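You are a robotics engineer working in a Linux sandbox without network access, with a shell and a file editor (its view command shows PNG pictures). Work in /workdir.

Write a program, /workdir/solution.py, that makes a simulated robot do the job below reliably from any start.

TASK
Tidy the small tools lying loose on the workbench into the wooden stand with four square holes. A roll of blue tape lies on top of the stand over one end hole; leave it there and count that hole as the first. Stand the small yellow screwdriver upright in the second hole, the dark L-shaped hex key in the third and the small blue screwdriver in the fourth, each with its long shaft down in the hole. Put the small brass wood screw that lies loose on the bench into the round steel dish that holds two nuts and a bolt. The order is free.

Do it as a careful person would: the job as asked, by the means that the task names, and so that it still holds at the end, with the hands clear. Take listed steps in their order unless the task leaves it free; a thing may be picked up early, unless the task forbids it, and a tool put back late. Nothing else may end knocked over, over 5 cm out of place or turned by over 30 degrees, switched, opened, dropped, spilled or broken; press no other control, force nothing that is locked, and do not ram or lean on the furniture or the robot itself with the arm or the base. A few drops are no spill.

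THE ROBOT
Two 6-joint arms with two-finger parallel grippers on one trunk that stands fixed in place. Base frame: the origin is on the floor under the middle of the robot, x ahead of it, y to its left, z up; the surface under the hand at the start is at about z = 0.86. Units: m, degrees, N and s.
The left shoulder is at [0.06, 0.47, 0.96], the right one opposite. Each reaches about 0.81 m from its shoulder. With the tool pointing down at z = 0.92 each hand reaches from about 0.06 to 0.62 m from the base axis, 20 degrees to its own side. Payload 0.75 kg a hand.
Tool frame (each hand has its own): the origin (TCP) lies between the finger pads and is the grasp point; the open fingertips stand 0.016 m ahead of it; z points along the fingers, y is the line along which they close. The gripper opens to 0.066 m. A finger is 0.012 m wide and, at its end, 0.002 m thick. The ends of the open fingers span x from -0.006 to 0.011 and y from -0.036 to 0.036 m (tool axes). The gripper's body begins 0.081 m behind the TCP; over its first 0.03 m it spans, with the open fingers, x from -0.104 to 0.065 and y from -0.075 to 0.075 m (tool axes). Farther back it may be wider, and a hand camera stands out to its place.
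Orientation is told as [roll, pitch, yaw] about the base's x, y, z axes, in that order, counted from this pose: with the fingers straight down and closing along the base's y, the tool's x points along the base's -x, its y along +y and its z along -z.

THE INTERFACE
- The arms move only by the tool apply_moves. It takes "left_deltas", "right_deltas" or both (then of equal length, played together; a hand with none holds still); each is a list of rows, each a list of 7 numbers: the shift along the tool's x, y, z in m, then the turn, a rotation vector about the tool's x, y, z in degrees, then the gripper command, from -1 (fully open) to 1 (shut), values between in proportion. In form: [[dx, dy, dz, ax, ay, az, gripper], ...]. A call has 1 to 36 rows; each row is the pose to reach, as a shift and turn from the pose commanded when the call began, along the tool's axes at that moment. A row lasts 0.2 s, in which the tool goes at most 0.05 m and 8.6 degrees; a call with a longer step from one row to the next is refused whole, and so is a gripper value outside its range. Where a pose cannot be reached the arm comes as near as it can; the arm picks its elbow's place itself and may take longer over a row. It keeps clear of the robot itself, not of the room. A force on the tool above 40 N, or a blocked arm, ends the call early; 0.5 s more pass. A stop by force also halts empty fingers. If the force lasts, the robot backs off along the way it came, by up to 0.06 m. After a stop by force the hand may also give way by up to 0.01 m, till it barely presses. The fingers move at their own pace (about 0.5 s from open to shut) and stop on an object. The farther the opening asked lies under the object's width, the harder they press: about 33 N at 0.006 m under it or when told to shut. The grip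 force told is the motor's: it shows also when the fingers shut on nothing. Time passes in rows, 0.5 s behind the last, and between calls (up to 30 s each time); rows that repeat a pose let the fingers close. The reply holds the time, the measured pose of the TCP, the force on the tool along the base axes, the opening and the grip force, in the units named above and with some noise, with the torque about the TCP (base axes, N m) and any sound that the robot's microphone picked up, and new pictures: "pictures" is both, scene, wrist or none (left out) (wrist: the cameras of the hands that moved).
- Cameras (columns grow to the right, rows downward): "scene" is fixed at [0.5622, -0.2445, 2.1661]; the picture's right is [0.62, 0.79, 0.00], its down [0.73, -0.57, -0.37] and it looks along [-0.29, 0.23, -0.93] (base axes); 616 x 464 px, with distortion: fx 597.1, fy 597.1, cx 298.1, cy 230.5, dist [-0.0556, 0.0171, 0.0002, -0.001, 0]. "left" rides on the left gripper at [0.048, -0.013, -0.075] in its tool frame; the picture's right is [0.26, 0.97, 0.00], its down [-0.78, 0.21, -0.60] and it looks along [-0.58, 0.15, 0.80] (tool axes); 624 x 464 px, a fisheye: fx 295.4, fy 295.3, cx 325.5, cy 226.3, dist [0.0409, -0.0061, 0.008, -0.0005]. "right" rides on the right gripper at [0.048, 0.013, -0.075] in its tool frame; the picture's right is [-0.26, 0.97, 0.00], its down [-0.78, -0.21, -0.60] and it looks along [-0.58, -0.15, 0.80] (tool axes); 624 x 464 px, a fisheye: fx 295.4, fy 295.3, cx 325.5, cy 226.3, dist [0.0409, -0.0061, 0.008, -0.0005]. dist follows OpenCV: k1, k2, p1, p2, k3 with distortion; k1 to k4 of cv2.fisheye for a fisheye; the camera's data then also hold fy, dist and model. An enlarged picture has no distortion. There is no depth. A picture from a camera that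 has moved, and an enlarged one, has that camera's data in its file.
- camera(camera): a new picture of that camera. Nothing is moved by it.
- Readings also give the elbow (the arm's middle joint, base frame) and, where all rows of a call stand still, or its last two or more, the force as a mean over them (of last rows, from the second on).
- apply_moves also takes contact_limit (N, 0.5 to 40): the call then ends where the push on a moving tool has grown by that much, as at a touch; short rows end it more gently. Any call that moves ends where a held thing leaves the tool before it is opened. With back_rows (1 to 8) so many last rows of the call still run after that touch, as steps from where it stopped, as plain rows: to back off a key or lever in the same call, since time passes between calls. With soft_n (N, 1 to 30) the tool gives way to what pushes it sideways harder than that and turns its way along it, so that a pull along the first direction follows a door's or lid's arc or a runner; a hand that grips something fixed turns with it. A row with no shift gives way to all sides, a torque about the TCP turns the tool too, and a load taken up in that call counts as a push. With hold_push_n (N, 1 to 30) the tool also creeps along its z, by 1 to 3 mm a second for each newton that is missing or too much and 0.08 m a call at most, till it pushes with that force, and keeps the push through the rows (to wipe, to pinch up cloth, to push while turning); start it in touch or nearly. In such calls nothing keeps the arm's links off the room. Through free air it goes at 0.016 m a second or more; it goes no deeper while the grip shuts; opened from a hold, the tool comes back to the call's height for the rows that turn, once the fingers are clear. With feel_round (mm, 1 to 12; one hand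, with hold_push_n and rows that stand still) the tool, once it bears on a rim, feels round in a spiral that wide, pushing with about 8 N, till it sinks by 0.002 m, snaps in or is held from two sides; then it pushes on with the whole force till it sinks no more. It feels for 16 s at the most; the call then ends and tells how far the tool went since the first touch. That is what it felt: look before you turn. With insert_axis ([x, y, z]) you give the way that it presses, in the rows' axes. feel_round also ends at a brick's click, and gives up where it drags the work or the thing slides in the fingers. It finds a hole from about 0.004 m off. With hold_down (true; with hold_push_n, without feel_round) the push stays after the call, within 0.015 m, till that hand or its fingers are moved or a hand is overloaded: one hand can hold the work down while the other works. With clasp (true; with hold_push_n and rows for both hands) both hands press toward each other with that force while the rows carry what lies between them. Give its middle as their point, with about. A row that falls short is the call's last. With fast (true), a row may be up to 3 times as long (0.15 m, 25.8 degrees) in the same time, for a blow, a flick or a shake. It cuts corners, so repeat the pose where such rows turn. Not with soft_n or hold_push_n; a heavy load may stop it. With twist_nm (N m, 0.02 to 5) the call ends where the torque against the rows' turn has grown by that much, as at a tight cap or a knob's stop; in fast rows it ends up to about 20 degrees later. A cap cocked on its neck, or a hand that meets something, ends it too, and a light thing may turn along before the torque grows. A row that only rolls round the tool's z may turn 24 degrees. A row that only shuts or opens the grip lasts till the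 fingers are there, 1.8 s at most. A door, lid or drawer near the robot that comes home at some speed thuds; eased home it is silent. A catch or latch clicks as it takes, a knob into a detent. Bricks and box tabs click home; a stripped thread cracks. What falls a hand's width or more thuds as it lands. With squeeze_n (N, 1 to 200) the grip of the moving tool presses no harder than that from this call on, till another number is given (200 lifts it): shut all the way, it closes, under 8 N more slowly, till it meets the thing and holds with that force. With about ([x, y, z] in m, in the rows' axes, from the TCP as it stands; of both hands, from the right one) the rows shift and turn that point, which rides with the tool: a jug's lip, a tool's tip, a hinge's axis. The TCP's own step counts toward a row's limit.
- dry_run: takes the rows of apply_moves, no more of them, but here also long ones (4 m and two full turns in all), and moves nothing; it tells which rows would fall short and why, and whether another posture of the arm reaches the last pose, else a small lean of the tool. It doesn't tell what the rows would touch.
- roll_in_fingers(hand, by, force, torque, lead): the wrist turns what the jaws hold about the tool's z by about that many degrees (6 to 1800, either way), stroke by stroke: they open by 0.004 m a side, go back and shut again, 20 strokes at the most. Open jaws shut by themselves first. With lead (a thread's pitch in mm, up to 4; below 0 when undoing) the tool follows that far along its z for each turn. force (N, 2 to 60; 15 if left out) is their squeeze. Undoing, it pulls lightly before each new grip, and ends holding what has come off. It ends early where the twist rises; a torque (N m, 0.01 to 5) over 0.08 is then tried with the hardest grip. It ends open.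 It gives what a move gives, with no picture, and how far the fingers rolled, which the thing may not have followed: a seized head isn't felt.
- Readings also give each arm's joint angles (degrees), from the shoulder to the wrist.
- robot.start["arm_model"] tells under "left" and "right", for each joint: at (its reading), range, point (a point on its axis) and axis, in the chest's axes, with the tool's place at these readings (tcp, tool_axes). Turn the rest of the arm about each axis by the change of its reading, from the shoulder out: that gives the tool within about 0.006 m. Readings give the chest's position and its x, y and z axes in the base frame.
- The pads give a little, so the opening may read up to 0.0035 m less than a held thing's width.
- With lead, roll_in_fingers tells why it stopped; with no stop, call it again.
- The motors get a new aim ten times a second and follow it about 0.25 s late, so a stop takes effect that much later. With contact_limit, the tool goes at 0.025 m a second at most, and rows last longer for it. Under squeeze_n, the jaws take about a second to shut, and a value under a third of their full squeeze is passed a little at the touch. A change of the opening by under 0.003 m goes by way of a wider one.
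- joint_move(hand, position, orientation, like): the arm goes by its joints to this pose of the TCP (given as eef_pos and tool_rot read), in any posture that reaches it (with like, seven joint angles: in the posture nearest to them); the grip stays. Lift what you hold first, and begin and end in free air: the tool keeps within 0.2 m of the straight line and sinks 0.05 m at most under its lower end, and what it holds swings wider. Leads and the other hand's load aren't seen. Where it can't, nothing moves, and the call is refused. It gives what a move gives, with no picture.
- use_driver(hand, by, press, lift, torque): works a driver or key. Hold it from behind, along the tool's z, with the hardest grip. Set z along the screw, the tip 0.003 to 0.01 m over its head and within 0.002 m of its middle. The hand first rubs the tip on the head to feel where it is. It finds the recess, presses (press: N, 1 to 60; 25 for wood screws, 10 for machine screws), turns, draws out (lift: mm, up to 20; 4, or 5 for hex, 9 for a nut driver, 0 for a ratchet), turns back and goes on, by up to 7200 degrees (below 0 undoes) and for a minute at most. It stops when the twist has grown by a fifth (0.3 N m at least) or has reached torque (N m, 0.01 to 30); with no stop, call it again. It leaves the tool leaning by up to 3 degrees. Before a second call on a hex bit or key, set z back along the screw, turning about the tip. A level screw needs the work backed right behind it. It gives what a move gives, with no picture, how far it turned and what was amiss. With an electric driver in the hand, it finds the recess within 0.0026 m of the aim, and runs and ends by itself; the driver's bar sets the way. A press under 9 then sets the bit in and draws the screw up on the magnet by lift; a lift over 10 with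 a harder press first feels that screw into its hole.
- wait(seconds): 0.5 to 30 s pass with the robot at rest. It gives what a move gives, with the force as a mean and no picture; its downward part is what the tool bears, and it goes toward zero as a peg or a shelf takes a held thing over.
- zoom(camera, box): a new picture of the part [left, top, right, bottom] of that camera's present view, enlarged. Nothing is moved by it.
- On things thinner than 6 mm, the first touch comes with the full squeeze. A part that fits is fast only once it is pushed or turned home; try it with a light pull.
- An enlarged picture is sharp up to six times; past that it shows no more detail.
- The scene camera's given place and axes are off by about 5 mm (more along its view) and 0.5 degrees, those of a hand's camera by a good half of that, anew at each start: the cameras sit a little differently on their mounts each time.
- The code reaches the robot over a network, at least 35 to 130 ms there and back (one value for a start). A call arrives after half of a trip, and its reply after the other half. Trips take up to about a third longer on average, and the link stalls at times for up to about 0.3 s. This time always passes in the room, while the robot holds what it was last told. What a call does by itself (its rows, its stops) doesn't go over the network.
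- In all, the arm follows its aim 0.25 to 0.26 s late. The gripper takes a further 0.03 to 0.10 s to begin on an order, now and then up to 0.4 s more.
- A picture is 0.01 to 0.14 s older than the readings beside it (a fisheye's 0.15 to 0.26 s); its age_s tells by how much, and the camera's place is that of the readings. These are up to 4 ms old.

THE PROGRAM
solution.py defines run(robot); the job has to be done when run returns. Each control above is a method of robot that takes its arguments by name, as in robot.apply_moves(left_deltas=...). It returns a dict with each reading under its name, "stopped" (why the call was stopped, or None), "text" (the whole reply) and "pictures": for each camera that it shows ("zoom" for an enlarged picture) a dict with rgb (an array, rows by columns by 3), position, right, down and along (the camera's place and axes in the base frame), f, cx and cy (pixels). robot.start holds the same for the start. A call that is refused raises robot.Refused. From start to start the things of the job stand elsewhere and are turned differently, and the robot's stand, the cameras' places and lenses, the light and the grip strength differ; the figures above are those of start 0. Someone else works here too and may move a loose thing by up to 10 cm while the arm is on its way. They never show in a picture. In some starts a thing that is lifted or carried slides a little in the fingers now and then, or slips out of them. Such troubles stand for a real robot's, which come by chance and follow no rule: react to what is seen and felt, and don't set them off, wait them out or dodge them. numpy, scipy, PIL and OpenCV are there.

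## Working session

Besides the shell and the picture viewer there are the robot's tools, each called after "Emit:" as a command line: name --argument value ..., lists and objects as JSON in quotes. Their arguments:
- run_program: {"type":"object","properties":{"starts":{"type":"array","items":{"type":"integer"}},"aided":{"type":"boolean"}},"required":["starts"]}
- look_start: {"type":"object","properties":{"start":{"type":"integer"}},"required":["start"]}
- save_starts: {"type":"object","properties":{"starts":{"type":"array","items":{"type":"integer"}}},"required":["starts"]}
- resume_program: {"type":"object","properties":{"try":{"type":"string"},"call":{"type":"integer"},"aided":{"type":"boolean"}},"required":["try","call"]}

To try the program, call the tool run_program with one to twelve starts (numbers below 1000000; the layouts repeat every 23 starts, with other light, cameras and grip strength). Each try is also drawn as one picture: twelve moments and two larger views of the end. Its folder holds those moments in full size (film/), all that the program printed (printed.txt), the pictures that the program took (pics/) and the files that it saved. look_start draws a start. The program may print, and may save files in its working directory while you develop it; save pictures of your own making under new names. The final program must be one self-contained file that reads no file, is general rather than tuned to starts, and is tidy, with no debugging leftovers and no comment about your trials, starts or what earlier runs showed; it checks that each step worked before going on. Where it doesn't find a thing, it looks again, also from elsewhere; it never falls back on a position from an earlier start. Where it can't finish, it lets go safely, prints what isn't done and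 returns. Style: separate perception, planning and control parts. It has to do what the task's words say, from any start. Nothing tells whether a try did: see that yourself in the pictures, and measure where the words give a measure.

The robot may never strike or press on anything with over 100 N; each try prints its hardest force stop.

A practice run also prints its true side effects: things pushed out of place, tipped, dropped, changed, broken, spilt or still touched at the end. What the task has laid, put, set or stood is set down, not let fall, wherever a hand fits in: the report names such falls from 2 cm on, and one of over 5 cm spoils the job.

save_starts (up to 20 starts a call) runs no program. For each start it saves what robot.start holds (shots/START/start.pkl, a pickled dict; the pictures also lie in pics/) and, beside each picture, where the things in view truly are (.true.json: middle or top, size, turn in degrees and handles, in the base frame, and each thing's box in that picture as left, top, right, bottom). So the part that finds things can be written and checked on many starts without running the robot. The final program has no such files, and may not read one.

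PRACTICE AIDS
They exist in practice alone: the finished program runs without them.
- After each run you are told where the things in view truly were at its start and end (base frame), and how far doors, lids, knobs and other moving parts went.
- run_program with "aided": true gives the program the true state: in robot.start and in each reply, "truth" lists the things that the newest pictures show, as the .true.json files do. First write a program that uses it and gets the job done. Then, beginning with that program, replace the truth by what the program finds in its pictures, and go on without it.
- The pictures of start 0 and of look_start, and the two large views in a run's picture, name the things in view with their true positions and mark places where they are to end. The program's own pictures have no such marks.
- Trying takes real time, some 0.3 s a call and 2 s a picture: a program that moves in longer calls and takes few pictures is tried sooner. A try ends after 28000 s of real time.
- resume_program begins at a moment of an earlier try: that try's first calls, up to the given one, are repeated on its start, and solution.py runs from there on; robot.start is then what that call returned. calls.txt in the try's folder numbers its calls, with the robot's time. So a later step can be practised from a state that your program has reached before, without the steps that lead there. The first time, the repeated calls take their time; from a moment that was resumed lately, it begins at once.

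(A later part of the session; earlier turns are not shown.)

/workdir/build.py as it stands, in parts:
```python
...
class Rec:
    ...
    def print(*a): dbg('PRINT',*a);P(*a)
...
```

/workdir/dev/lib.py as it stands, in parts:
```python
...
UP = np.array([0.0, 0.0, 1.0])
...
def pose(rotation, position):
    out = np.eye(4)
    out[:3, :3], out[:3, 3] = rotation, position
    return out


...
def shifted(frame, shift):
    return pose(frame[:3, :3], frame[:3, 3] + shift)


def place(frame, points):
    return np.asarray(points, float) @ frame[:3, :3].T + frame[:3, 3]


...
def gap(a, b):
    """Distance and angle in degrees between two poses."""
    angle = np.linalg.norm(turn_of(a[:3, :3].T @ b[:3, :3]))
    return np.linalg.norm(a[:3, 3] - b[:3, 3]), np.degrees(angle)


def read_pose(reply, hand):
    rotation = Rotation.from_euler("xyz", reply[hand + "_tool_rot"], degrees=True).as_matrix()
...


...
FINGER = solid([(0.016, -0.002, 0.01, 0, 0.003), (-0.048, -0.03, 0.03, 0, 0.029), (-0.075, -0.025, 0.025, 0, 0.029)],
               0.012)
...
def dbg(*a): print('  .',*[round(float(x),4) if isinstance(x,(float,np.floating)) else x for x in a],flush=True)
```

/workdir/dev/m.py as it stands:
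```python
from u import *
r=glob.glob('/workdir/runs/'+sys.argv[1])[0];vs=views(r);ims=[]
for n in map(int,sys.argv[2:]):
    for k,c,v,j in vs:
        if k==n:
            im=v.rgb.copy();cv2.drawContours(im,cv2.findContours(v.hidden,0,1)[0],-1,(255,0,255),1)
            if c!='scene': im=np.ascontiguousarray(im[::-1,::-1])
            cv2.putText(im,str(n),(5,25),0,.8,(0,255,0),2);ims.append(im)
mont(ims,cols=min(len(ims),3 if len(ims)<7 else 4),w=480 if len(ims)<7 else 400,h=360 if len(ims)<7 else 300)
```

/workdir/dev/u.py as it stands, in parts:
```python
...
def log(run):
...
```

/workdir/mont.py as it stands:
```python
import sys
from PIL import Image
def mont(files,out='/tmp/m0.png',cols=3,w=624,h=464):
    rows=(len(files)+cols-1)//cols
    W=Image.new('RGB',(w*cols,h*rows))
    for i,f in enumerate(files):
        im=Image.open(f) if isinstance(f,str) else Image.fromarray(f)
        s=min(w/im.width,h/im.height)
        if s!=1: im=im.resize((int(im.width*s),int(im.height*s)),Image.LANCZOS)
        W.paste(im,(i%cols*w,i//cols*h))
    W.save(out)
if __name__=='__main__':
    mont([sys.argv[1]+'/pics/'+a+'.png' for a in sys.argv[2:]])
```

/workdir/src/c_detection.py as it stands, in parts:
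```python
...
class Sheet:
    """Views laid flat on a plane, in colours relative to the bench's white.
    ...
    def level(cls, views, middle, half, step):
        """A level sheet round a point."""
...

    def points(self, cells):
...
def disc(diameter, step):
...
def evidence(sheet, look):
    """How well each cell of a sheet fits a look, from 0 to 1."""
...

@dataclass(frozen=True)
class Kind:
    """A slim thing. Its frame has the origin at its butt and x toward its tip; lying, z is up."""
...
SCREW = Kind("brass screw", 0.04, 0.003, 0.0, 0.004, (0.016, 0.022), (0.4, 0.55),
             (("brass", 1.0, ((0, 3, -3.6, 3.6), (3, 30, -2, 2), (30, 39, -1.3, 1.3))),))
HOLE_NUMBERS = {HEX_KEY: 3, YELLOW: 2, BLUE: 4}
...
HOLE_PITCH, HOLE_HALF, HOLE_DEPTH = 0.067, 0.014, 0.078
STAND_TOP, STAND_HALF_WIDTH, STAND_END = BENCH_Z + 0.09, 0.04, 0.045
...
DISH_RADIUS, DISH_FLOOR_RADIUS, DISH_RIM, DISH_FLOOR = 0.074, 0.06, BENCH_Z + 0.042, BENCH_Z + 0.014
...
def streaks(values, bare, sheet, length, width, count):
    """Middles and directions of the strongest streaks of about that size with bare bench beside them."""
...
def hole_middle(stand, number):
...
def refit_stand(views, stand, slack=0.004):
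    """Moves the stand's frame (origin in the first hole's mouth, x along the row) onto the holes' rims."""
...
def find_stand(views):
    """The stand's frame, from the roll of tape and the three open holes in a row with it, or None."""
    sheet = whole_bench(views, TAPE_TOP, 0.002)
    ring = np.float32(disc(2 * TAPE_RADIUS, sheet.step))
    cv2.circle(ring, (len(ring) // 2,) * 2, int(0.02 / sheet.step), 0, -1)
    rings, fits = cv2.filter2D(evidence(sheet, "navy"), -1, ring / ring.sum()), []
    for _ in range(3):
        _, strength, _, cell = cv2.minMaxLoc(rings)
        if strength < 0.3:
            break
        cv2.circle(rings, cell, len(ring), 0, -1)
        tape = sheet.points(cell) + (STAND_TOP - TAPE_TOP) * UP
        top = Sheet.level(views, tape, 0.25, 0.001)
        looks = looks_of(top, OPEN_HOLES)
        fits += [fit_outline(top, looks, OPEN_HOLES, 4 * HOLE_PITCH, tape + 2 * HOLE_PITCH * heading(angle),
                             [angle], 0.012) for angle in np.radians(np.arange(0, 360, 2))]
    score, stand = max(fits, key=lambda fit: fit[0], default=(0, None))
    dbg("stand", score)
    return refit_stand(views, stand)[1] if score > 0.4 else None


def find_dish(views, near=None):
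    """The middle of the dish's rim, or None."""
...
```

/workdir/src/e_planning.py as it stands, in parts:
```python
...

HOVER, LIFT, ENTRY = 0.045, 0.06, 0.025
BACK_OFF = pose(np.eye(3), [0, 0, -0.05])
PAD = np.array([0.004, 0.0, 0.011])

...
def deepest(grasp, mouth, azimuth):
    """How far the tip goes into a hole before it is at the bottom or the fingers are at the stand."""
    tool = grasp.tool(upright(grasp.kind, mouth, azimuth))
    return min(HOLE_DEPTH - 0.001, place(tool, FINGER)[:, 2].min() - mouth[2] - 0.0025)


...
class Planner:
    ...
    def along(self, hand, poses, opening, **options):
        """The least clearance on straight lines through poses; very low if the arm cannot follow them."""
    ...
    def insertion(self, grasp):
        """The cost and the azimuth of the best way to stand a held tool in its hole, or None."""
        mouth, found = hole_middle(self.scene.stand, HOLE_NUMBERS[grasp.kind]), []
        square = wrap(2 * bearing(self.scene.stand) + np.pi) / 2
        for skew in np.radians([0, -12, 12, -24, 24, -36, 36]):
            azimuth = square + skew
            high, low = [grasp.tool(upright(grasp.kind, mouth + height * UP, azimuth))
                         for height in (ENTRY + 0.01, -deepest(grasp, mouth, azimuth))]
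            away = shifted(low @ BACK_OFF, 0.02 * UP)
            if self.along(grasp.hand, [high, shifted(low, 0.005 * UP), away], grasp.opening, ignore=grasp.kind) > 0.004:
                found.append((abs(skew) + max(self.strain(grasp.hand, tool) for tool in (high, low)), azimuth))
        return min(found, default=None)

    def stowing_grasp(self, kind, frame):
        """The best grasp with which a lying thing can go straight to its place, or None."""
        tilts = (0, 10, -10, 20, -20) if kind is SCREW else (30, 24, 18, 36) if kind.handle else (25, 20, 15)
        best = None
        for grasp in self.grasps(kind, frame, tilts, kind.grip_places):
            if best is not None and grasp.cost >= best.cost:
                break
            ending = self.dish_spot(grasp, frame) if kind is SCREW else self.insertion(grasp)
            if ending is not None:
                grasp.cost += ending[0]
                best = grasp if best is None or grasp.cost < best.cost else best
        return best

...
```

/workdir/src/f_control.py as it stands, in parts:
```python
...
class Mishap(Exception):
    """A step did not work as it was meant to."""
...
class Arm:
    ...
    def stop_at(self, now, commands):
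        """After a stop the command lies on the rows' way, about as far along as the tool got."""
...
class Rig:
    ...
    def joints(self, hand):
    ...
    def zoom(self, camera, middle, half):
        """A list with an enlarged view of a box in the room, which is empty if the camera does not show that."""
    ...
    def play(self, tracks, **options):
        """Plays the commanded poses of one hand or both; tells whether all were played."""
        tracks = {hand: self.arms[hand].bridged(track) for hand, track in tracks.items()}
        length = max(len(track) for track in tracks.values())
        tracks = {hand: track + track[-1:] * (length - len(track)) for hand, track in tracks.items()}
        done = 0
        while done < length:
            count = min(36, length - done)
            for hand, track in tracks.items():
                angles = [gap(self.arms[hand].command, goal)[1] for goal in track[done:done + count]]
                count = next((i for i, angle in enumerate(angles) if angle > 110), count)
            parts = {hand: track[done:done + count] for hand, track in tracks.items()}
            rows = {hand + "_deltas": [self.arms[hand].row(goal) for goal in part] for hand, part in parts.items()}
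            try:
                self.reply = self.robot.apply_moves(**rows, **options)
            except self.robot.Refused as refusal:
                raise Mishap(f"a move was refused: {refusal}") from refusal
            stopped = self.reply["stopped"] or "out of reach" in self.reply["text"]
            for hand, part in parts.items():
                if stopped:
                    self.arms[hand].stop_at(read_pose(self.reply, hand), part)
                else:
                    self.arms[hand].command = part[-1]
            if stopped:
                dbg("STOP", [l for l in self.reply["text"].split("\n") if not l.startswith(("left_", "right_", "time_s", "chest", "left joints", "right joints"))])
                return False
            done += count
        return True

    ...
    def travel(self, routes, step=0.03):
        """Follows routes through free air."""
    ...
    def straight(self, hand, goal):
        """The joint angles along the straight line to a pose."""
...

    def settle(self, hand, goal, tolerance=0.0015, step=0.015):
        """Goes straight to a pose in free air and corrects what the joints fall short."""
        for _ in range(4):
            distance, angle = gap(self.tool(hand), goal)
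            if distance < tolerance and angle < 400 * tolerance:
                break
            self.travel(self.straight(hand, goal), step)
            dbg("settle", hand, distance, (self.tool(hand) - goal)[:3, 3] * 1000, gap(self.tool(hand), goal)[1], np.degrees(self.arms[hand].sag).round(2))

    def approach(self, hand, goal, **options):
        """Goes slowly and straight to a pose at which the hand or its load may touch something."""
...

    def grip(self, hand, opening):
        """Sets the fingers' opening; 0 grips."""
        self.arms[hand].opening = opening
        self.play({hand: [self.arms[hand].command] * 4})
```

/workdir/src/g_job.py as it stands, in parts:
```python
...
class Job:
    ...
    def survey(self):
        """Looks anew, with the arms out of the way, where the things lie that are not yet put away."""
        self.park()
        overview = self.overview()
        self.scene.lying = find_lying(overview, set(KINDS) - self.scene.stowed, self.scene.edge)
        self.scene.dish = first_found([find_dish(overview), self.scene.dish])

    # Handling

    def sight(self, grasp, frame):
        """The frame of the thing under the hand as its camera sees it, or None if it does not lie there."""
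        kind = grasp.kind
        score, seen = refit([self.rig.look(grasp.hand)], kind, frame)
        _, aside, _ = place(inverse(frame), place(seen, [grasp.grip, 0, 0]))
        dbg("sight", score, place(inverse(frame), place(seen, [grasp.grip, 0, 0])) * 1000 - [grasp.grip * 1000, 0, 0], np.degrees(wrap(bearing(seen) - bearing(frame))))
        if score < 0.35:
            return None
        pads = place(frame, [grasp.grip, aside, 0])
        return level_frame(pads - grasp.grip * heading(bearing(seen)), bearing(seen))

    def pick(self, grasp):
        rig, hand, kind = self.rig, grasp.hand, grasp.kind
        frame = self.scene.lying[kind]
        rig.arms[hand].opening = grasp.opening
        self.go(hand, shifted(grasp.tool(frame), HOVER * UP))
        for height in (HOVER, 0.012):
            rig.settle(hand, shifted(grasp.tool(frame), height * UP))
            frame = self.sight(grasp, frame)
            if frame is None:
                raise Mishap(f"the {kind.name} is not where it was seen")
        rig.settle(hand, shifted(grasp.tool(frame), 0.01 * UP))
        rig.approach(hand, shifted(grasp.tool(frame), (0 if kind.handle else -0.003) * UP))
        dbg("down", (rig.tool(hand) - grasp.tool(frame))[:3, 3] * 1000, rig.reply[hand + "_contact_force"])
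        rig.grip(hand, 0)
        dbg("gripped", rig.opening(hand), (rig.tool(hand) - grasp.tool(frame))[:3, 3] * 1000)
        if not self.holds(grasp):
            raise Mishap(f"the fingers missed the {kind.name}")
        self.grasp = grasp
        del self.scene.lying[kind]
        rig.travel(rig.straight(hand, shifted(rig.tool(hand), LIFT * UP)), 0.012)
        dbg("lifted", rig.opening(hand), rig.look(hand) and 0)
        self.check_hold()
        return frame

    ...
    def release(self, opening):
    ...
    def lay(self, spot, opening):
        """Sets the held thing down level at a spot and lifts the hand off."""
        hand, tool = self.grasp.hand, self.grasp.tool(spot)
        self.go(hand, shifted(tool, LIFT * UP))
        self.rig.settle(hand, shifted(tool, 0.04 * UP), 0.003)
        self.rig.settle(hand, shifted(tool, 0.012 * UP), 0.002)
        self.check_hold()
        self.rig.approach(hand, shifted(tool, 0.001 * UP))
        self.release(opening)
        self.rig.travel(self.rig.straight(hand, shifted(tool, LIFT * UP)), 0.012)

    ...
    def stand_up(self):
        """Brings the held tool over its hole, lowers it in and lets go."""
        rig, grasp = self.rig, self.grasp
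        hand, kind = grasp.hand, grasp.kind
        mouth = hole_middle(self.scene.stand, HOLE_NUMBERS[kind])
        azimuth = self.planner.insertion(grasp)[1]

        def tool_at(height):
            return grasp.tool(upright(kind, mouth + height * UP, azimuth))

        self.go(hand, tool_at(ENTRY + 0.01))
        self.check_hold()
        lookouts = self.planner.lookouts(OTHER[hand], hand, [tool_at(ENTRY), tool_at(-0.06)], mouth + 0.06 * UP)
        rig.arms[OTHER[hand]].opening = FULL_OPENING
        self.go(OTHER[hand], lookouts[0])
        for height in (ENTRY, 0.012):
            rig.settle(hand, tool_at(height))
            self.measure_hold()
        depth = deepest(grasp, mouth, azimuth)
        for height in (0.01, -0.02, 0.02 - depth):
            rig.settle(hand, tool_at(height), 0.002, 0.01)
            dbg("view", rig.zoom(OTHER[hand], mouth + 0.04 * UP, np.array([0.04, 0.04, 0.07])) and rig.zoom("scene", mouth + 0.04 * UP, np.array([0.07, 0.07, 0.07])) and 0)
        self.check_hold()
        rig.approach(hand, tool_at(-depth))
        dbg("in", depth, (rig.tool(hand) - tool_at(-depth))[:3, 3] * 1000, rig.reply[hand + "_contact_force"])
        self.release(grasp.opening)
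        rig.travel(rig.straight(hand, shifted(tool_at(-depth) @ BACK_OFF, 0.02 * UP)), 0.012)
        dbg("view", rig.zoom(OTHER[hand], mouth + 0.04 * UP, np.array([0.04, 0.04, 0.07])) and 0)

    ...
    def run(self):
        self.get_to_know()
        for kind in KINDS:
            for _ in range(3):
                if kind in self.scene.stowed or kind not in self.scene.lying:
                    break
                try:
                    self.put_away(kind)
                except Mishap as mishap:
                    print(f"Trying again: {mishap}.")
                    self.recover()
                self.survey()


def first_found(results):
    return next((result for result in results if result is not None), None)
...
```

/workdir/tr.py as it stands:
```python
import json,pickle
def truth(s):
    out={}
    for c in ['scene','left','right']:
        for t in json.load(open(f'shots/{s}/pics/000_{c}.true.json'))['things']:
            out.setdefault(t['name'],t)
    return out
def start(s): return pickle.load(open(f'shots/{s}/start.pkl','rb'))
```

```bash
cd /workdir; grep -B7 -A6 STOP runs/007_start0/dbg.txt | cut -c1-330; echo; grep -v -e settle -e view -e "\] dish" -e found runs/007_start3/dbg.txt | cut -c1-200; grep -h -e down -e gripped -e "\] in" runs/007_start[012]/dbg.txt | tr '\n' ';'
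cat > dev/tk.py <<'E'
from u import *
L=log(glob.glob('/workdir/runs/'+sys.argv[1])[0]);last={}
for i,(n,k,r) in enumerate(L):
    if isinstance(r,str) or not r.get('truth'): continue
    T=r['truth'];T=T['things'] if isinstance(T,dict) and 'things' in T else T
    for t in T:
        if any(a in t['name'] for a in sys.argv[2:]):
            v=(t.get('centre') or t.get('top'),t.get('yaw'),t.get('tilt'))
            if last.get(t['name'])!=v: print(i,t['name'],*v);last[t['name']]=v
E
python dev/tk.py 007_start3 "tool stand" tape
```

```text
[80] grasp hex key right 0.5809 [-0.906  0.     0.423] 0.024
[83] settle right 0.0152 [ 0.467 -0.175 -0.456] 0.3451 [-0.13  0.21 -0.16  0.09 -0.27 -0.06]
[84] sight 0.8149 [-1.093  1.186  0.   ] 1.5
[85] settle right 0.0326 [1.401 0.553 0.948] 0.4104 [ 0.01  0.24 -0.07 -0.15 -0.12  0.02]
[86] settle right 0.0018 [-0.299 -0.59  -0.719] 0.136 [ 0.05  0.24 -0.28 -0.3  -0.04  0.16]
[87] sight 0.7745 [8.501 0.256 0.   ] 0.5
[88] down [-0.059  1.131  1.492] [4.1, -2.1, 15.4]
[89] STOP ['stops so far: 1, the hardest at 40 N', 'stopped in row 1 (right hand): the force on the tool passed its limit at 40 N (the readings are from after the stop); the commanded pose is now the measured one']
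[89] gripped 0.006 [-2.073  1.496  1.685]
[91] lifted 0.0049 0
[96] settle right 0.0116 [0.366 0.809 0.631] 0.1935 [-0.12  1.09  0.42 -0.55 -0.36  0.55]
[97] shaft 0.7918 0.0 0.0
[97] held 0.7918 [ 0.395 -0.061  1.022] 0.1932
[98] settle right 0.0137 [-0.397  0.128  0.767] 0.4264 [-0.11  1.24  0.19 -0.55  0.05  0.46]

[41] calibration [(2484, 0.86), (3037, 0.92), (1334, 0.95)] [ 0.2 -0.3  0.8 -0.6 -1.7 -0.3 -0.4 -1.3] 0.8577 jitter [0.431 0.296 0.303 0.436 0.386 0.282]
[41] [-0.27  0.07 -0.31  1.84 -2.86  1.97 -0.52 -0.08  0.02  0.45  0.37  2.08] [-0.1  0.1 -0.1  4.2  1.6  2.4] [-0.3  0.3 -0.  -1.4 -0.3  3.6] [  0.3   0.3   0.3  -6.2   4.7 -13.3] [-3.48   2.911  0.5
[41] stand 0.9685
[41] search blue screwdriver [0.78]
[41] search yellow screwdriver [0.79]
[41] search hex key [0.82 0.56 0.48 0.48 0.48 0.46]
[41] search brass screw [0.73 0.51 0.35 0.33 0.21 0.15]
[41] grasp hex key right 0.0 [-0.906  0.     0.423] 0.024
[45] sight 0.1065 [-13.508 -12.738   0.   ] -0.5
[45] PRINT Trying again: the hex key is not where it was seen.
[57] search blue screwdriver [0.79]
[57] search yellow screwdriver [0.79]
[57] search hex key [0.82 0.55 0.49 0.48 0.46 0.43]
[57] search brass screw [0.73 0.51 0.32 0.25 0.25 0.14]
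[57] grasp hex key right 2.5495 [0.906 0.    0.423] 0.024
[60] sight 0.8314 [4.  0.5 0. ] 0.0
[62] sight 0.7244 [0.504 0.489 0.   ] -1.0
[64] down [2.044 0.084 2.612] [2.0, -2.0, 17.6]
[65] gripped 0.005 [2.65  0.183 2.413]
[67] lifted 0.005 0
[75] shaft 0.798 -0.75 -0.0008
[75] held 0.798 [ 0.456 -0.011  1.021] 1.0498
[77] shaft 0.6955 0.0 0.0
[77] held 0.6955 [ 0.453 -0.011  1.009] 0.2528
[87] in 0.065 [ 0.398  0.672 -0.278] [0.1, 1.2, 5.1]
[104] search blue screwdriver [0.79]
[104] search yellow screwdriver [0.79]
[104] search brass screw [0.72 0.51 0.33 0.32 0.26 0.14]
[104] grasp yellow screwdriver left 0.0 [-0.866  0.     0.5  ] 0.04
[107] sight 0.6201 [ 2.503 -0.717  0.   ] 1.5
[109] sight 0.5157 [15.007  0.75   0.   ] -1.0
[113] down [-0.27  -0.849  0.441] [1.5, -3.6, 6.1]
[114] gripped 0.0164 [-0.279 -0.539  0.221]
[116] lifted 0.0164 0
[124] handle 0.6093 1.0 0.0024 0.0013
[124] shaft 0.4309 2.0 -0.0003
[124] held 0.6093 [0.454 0.056 1.045] 1.9856
[129] handle 0.6125 -1.0 -0.0004 0.0014
[129] shaft 0.4614 -0.75 0.001
[129] held 0.6125 [0.454 0.055 1.034] 0.7756
[141] in 0.077 [-0.153  0.302  1.714] [0.5, -2.4, 5.6]
[160] search blue screwdriver [0.79]
[160] search brass screw [0.72 0.51 0.33 0.32 0.25 0.14]
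[160] grasp blue screwdriver right 0.0 [-0.866  0.     0.5  ] 0.04
[163] sight 0.7134 [-3.  -0.5  0. ] 0.0
[166] sight 0.5728 [-5.  0.  0.] 0.0
[168] down [-0.207  0.081  1.98 ] [0.5, 1.1, 5.4]
[169] gripped 0.0162 [0.195 0.179 0.982]
[171] lifted 0.0162 0
[178] handle 0.6272 -0.5 -0.0004 0.0001
[178] shaft 0.8661 -0.75 -0.0003
[178] held 0.6272 [ 0.455 -0.078  1.054] 1.1148
[181] handle 0.6199 0.0 0.0008 0.0008
[181] shaft 0.8443 0.5 -0.0004
[181] held 0.6199 [ 0.455 -0.079  1.038] 0.2436
[190] in 0.077 [ 1.048 -0.397  0.308] [0.0, 1.9, 7.0]
[209] search brass screw [0.72 0.51 0.33 0.33 0.26 0.14]
[209] grasp brass screw left 2.0105 [-0.94   0.     0.342] 0.024
[213] sight 0.7999 [0.5   0.465 0.   ] 0.5
[215] sight 0.5235 [0. 0. 0.] 0.0
[217] down [0.783 0.173 1.77 ] [1.9, -5.1, 14.4]
[218] gripped 0.0028 [0.953 0.079 1.908]
[220] lifted 0.0028 0
[238] cpu 87.5104
[58] down [ 1.57  -0.15   1.539] [2.9, 5.4, 14.9];[59] gripped 0.0048 [ 1.72  -0.682  1.598];[88] down [-0.059  1.131  1.492] [4.1, -2.1, 15.4];[89] gripped 0.006 [-2.073  1.496  1.685];[109] in 0.065 [-0.285 -0.203 -0.587] [0.6, 2.1, 5.1];[143] down [0.393 0.182 3.586] [6.8, 11.3, 4.9];[144] gripped 0.0164 [-0.037  0.071  3.269];[171] in 0.077 [ 0.168 -0.69   1.963] [1.4, 3.9, 5.0];[200] down [-0.101 -1.993  0.095] [-0.7, 3.8, 7.2];[201] gripped 0.0161 [ 0.19  -2.257 -0.601];[226] in 0.077 [-0.673  0.94   1.409] [0.3, 3.6, 6.0];[255] down [ 2.173 -1.293  1.205] [-0.1, -1.3, 13.8];[256] gripped 0.0025 [ 2.185 -1.872  1.188];[71] down [ 0.998 -0.291  2.047] [8.3, -8.6, 17.0];[72] gripped 0.0051 [0.908 0.001 1.971];[104] down [ 1.935 -0.348  1.739] [-4.6, 4.3, 8.5];[105] gripped 0.0051 [-0.266 -1.639  1.628];[127] in 0.065 [ 1.475  0.157 -0.312] [-2.9, 3.0, 4.1];[156] down [0.342 0.27  0.828] [1.5, -1.7, 7.7];[157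] gripped 0.0165 [0.475 1.157 0.563];[186] in 0.077 [ 1.326 -0.381  1.625] [1.9, -3.5, 5.8];[213] down [0.418 0.761 1.828] [3.0, -2.2, 6.3];[214] gripped 0.0162 [0.565 1.31  1.844];[242] in 0.077 [0.393 0.478 7.817] [1.9, 3.1, 5.1];[270] down [ 0.786 -0.616 -0.42 ] [-1.8, 0.7, 8.8];[271] gripped 0.0027 [-0.216 -3.312 -0.551];[52] down [1.036 1.296 2.811] [2.2, 0.7, 18.2];[53] gripped 0.005 [1.065 1.572 1.726];[75] in 0.0549 [ 0.621 -0.516 -0.414] [0.5, 1.6, 5.2];[102] down [ 0.29  -0.045  3.049] [0.3, -4.1, 5.7];[103] gripped 0.0165 [-0.245  0.373  2.05 ];[132] in 0.077 [-0.021  1.135  0.363] [0.6, -2.9, 4.7];[162] down [0.969 0.405 0.519] [1.4, 1.5, 6.4];[163] gripped 0.016 [1.042 0.234 0.116];[191] down [ 0.35   0.391 -0.211] [1.2, 1.1, 5.8];[192] gripped 0.016 [ 0.244  0.292 -0.624];[214] in 0.077 [-0.623  0.29  -0.793] [0.1, -2.8, 4.3];[243] down [ 0.277 -1.06   1.991] [-0.2, -2.1, 13.1];[244] gripped 0.0025 [1.766 2.242 1.898];0 insulating tape [0.45, 0.125, 0.959] -90.0 0
0 tool stand [0.45, 0.03, 0.905] -90.0 0
12 fourth hole of the tool stand [0.45, -0.076, 0.872] -90.0 None
15 third hole of the tool stand [0.45, -0.009, 0.872] -90.0 None
15 second hole of the tool stand [0.45, 0.058, 0.872] -90.0 None
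90 fourth hole of the tool stand [0.445, -0.077, 0.872] -91.0 None
90 third hole of the tool stand [0.446, -0.01, 0.872] -91.0 None
90 second hole of the tool stand [0.447, 0.057, 0.872] -91.0 None
90 tool stand [0.447, 0.029, 0.905] -91.0 0
90 insulating tape [0.449, 0.124, 0.959] -91.0 0
```

```bash
cd /workdir && cat > dev/f.py <<'E'
from u import *
L=log(glob.glob('/workdir/runs/'+sys.argv[1])[0]);h=sys.argv[2]
for i in range(int(sys.argv[3]),int(sys.argv[4])+1):
    n,k,r=L[i]
    if n=='apply_moves': print(i,[(a[0],len(b)) for a,b in k.items() if 'deltas' in a],r['time_s'],r[h+'_eef_pos'],r[h+'_contact_force'],r[h+'_opening'],r['stopped'],[l for l in r['text'].split('\n') if 'sound' in l or 'heard' in l])
E
python dev/f.py 007_start3 right 78 92; python dev/tk.py 007_start3 "hex" | head -20; python dev/m.py 007_start3 75 85 86 91 62 68
```

```text
78 [('r', 4)] 143.7 [0.4352, -0.0062, 1.0434] [-2.1, -2.2, 4.2] 0.005 None []
81 [('r', 9)] 146.1 [0.4349, -0.0057, 1.014] [0.4, 3.3, 5.0] 0.005 None []
84 [('r', 8)] 148.4 [0.4347, -0.0061, 0.9864] [0.5, 2.4, 6.2] 0.005 None []
87 [('r', 9)] 150.9 [0.4348, -0.0052, 0.967] [0.1, 1.2, 5.1] 0.005 None []
88 [('r', 4)] 152.4 [0.4351, -0.0051, 0.966] [-0.5, 1.4, 5.4] 0.012 None []
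89 [('r', 4)] 154.0 [0.4352, -0.0055, 0.9654] [1.6, 3.1, 4.8] 0.0232 None []
90 [('r', 11)] 156.8 [0.3901, -0.0048, 1.0009] [6.7, 19.1, -3.6] 0.024 None []
92 [('l', 20)] 161.6 [0.3894, -0.0054, 1.0015] [6.1, 14.4, -3.7] 0.024 None []
0 stout hex key [0.336, -0.163, 0.863] -88.0 0
43 stout hex key [0.362, -0.083, 0.863] -91.0 0
65 stout hex key [0.365, -0.083, 0.863] -91.0 2
66 stout hex key [0.366, -0.083, 0.915] -91.0 3
68 stout hex key [0.439, -0.036, 1.083] -70.0 82
69 stout hex key [0.45, -0.004, 1.033] -144.0 91
70 stout hex key [0.45, -0.004, 1.033] -145.0 91
71 stout hex key [0.45, -0.004, 1.032] -145.0 91
72 stout hex key [0.45, -0.004, 1.016] -157.0 90
73 stout hex key [0.449, -0.004, 1.015] -137.0 90
74 stout hex key [0.45, -0.003, 1.018] -149.0 91
76 stout hex key [0.447, -0.004, 1.005] -39.0 90
78 stout hex key [0.449, -0.004, 1.004] -19.0 90
79 stout hex key [0.449, -0.004, 1.004] -18.0 90
80 stout hex key [0.449, -0.004, 1.004] -16.0 90
81 stout hex key [0.449, -0.004, 0.975] -52.0 90
82 stout hex key [0.449, -0.004, 0.975] -51.0 90
84 stout hex key [0.449, -0.004, 0.947] -58.0 90
85 stout hex key [0.449, -0.004, 0.947] -57.0 90
87 stout hex key [0.449, -0.004, 0.928] -61.0 90
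```

View /tmp/m0.png

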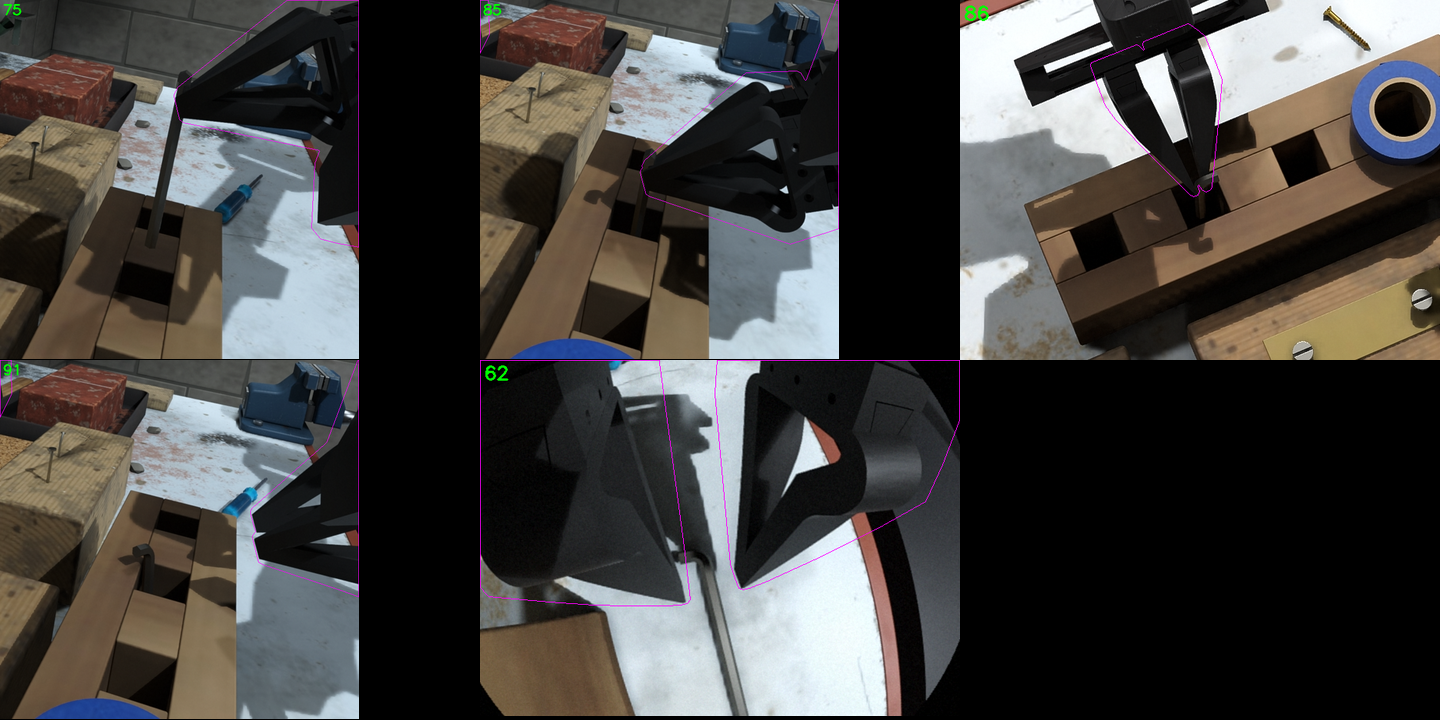

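```bash
cd /workdir && python dev/tk.py 007_start3 "hex" | sed -n 20,25p; cat > dev/acc.py <<'E'
from u import *
import re
H={'hex key':('stout hex key','third'),'yellow':('yellow screwdriver','second'),'blue':('blue screwdriver','fourth')}
for run in sorted(glob.glob('/workdir/runs/'+sys.argv[1])):
    L=log(run);st=[];cur={}
    for n,k,r in L:
        if not isinstance(r,str) and r.get('truth'):
            T=r['truth'];T=T['things'] if isinstance(T,dict) else T
            cur={**cur,**{t['name']:t for t in T}}
        st.append(cur)
    out=[]
    for l in open(run+'/dbg.txt'):
        m=re.match(r'\[(\d+)\] (\w+) (.*)',l)
        if not m: continue
        i=int(m[1])
        if m[2]=='grasp': key=next((v for a,v in H.items() if a in l),None);hand=l.split(' [')[0].split()[-2][0]
        if m[2]=='in':
            t=st[i].get(key[0]);h=st[i].get(key[1]+' hole of the tool stand')
            if t and h: out.append('%s/%s %s t%d'%(key[0][:1],hand,np.round(1000*(np.array(t['centre'])-h['top']-[0,0,t['size'][0]/2])).astype(int),t['tilt']))
    print(run[14:],*out,sep=' | ')
E
python dev/acc.py '007*'; sed -n '/^\[22[5-9]\|^\[23\|^\[24[0-3]/p' runs/007_start1/dbg.txt | grep -v view
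```

```text
87 stout hex key [0.449, -0.004, 0.928] -61.0 90
88 stout hex key [0.457, -0.007, 0.918] -57.0 76
90 stout hex key [0.453, -0.008, 0.918] -58.0 76
007_start0 | s/r [-1  4 12] t90 | y/r [-1 -1  3] t91 | b/r [-1  0  0] t90
007_start1 | s/l [ 1  4 14] t90 | y/l [ 2 -1  3] t90 | b/r [-2  1  8] t91
007_start2 | s/r [-2  4 21] t90 | y/l [-2  0  0] t90 | b/r [-2 -1  0] t90
007_start3 | s/r [-1  5 10] t90 | y/l [1 0 2] t90 | b/r [ 5  1 -1] t90
[225] handle 0.5969 0.0 0.0004 0.0012
[225] shaft 0.8254 0.25 -0.0004
[225] held 0.5969 [ 0.501 -0.075  1.039] 0.3352
[226] settle right 0.0021 [-0.815  0.873 -2.853] 0.3186 [-0.02 -0.38 -0.02 -0.14  0.02 -0.06]
[227] settle right 0.0031 [-0.923  0.987 -2.941] 0.5774 [-0.06 -0.48 -0.03 -0.28 -0.01  0.33]
[228] settle right 0.0032 [-0.008  0.511 -1.428] 0.3415 [-0.05 -0.55  0.04 -0.43  0.    0.38]
[231] settle right 0.0286 [-0.677 -0.566  2.776] 0.6177 [-0.05 -0.4  -0.07 -0.54  0.07  0.06]
[232] settle right 0.0029 [-0.472 -1.088  2.747] 0.188 [-0.05 -0.26 -0.15 -0.47  0.04  0.24]
[233] settle right 0.003 [ 0.223 -0.322  0.45 ] 0.2213 [-0.04 -0.23 -0.15 -0.44  0.05  0.04]
[236] settle right 0.0375 [0.663 0.707 2.047] 0.4367 [-0.09 -0.47 -0.01 -0.42 -0.09  0.07]
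[237] settle right 0.0023 [ 1.42  -0.795 -2.569] 0.1616 [ 0.1  -0.57 -0.13 -0.33  0.17 -0.34]
[238] settle right 0.003 [ 0.498 -0.552 -2.465] 0.5693 [ 0.15 -0.66 -0.17 -0.44  0.24  0.12]
[239] settle right 0.0026 [-0.777  0.171 -0.392] 0.2434 [ 0.04 -0.66 -0.2  -0.45  0.14  0.28]
[242] in 0.077 [0.393 0.478 7.817] [1.9, 3.1, 5.1]
```

```bash
cd /workdir && python - <<'E'
def sub(s,a,b):
    assert a in s,a
    return s.replace(a,b)
p='src/f_control.py';s=open(p).read()
s=sub(s,'''                if stopped:
                    self.arms[hand].stop_at(''','''                if "is now the measured one" in self.reply["text"]:
                    self.arms[hand].command = read_pose(self.reply, hand)
                elif stopped:
                    self.arms[hand].stop_at(''')
a=s.index('    def settle(');b=s.index('    def grip(')
s=s[:a]+'''    def miss(self, hand, goal):
        """How far a hand is beside a pose and above it."""
        x, y, z = (self.tool(hand) - goal)[:3, 3]
        return np.hypot(x, y), z

    def settle(self, hand, goal, tolerance=0.0015, step=0.015):
        """Goes straight to a pose in free air and corrects what the joints fall short, most of all sideways."""
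        for _ in range(4):
            beside, above = self.miss(hand, goal)
            if beside < tolerance and abs(above) < 0.004 and gap(self.tool(hand), goal)[1] < 0.8:
                break
            self.travel(self.straight(hand, goal), step)
            dbg("settle", hand, (self.tool(hand) - goal)[:3, 3] * 1000, gap(self.tool(hand), goal)[1], np.degrees(self.arms[hand].sag).round(2))

    def support(self, hand):
        """The upward force on a hand, with the friction of its joints."""
        return (self.reply.get(hand + "_mean force") or self.reply[hand + "_contact_force"])[2]

    def lower(self, hand, goal, beyond=0.0):
        """Sinks to a pose and in small steps so far beyond it, unless it meets something; tells whether it did."""
        self.travel(self.straight(hand, shifted(goal, 0.002 * UP)), 0.005)
        free = min(self.support(hand), 8.0)
        for _ in range(8):
            above = self.miss(hand, goal)[1] + beyond
            dbg("lower", round((above - beyond) * 1000, 1), self.support(hand))
            if self.support(hand) > max(free, 5.0) + 3.0:
                return True
            if above < 0.0008:
                return False
            if not self.play({hand: [shifted(self.arms[hand].command, -np.clip(above - beyond, 0.001, 0.003) * UP)] * 4}):
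                raise Mishap(f"a move was stopped: {self.reply['stopped'] or 'out of reach'}")
        return True

'''+s[b:]
open(p,'w').write(s)

p='src/e_planning.py';s=open(p).read()
s=sub(s,'''    return min(HOLE_DEPTH - 0.001, place(tool, FINGER)[:, 2].min() - mouth[2] - 0.0025)
''','''    points = place(tool, FINGER) - mouth
    return min(HOLE_DEPTH - 0.001, points[np.hypot(*points[:, :2].T) < STAND_HALF_WIDTH + 0.008, 2].min() - 0.005)


def withdrawal(tool):
    """The poses by which an open hand leaves a standing tool."""
    return [shifted(tool, 0.015 * UP), shifted(tool, 0.03 * UP - 0.05 * tool[:3, 2])]
''')
s=sub(s,"BACK_OFF = pose(np.eye(3), [0, 0, -0.05])\n","")
s=sub(s,'''            away = shifted(low @ BACK_OFF, 0.02 * UP)
            if self.along(grasp.hand, [high, shifted(low, 0.005 * UP), away], grasp.opening, ignore=grasp.kind) > 0.004:
''','''            poses = [high, shifted(low, 0.005 * UP), *withdrawal(low)]
            if self.along(grasp.hand, poses, RELEASE_OPENING, ignore=grasp.kind) > 0.004:
''')
s=sub(s,"HOVER, LIFT, ENTRY = 0.045, 0.06, 0.025\n","HOVER, LIFT, ENTRY = 0.045, 0.06, 0.025\nRELEASE_OPENING = 0.04\n")
s=sub(s,"else (25, 20, 15)","else (27, 23, 19, 31)")
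open(p,'w').write(s)

p='src/c_detection.py';s=open(p).read()
s=sub(s,'''@dataclass
class Scene:''','''def is_in_hole(views, stand, kind):
    """Whether a tool's upper end shows over its hole."""
    height = (kind.length - HOLE_DEPTH) / 2
    sheet = Sheet.level(views, hole_middle(stand, HOLE_NUMBERS[kind]) + height * UP, 0.025, 0.0005)
    if kind.handle:
        marks = evidence(sheet, kind.outline[0][0]) > 0.5
    else:
        red, _, blue = np.moveaxis(cv2.GaussianBlur(sheet.rgb, (0, 0), 1), -1, 0)
        marks = cv2.erode(np.uint8((blue > 0.72 * red) & (blue > 0.07)), np.ones((3, 3)))
    dbg("in hole", kind.name, marks.sum() / 4)
    return marks.sum() * sheet.step ** 2 > 2 * kind.radius ** 2


def is_in_dish(views, dish):
    """Whether the brass screw shows in the dish."""
    sheet = Sheet.level(views, [*dish[:2], DISH_FLOOR + SCREW.radius], DISH_RADIUS, 0.0005)
    brass = evidence(sheet, "golden") * cv2.resize(disc(2 * DISH_RADIUS, sheet.step), sheet.seen.shape)
    found = streaks(brass, np.ones_like(brass), sheet, SCREW.length, SCREW.shaft_width, 1)
    dbg("in dish", found)
    return bool(found)


@dataclass
class Scene:''')
open(p,'w').write(s)

p='src/g_job.py';s=open(p).read()
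s=sub(s,'''        self.scene.dish = first_found([find_dish(overview), self.scene.dish])
''','''        self.scene.dish = first_found([find_dish(overview), self.scene.dish])
        score, stand = refit_stand(overview, self.scene.stand, 0.012)
        dbg("restand", score, (stand - self.scene.stand)[:3, 3] * 1000)
        self.scene.stand = stand if score > 0.3 else first_found([find_stand(overview), self.scene.stand])

    def close_up(self, kind):
        """An enlarged view of the place where a thing belongs."""
        if kind is SCREW:
            return self.rig.zoom("scene", self.scene.dish, np.array([0.08, 0.08, 0.03]))
        return self.rig.zoom("scene", hole_middle(self.scene.stand, HOLE_NUMBERS[kind]), np.full(3, 0.06))

    def is_in_place(self, kind):
        views = self.close_up(kind)
        return is_in_dish(views, self.scene.dish) if kind is SCREW else is_in_hole(views, self.scene.stand, kind)
''')
s=sub(s,'''        rig.approach(hand, shifted(grasp.tool(frame), (0 if kind.handle else -0.003) * UP))
''','''        rig.lower(hand, grasp.tool(frame), 0.0 if kind.handle else 0.006)
''')
s=sub(s,'''        self.rig.approach(hand, shifted(tool, 0.001 * UP))
''','''        self.rig.lower(hand, tool)
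''')
s=sub(s,'''        rig.approach(hand, tool_at(-depth))
''','''        rig.lower(hand, tool_at(-depth))
''')
s=sub(s,'''        self.release(grasp.opening)
        rig.travel(rig.straight(hand, shifted(tool_at(-depth) @ BACK_OFF, 0.02 * UP)), 0.012)
''','''        self.release(RELEASE_OPENING)
        for tool in withdrawal(rig.tool(hand)):
            rig.travel(rig.straight(hand, tool), 0.012)
''')
s=sub(s,''' and rig.zoom("scene", mouth + 0.04 * UP, np.array([0.07, 0.07, 0.07])) and 0)''',''' and 0)''')
s=sub(s,'''            for _ in range(3):
                if kind in''','''            for _ in range(5):
                if kind in''')
s=sub(s,'''                self.survey()

''','''                self.survey()
                dbg("in place", kind.name, self.is_in_place(kind), kind in self.scene.stowed)

''')
open(p,'w').write(s)
E
python build.py
```

```text
(no output)
```

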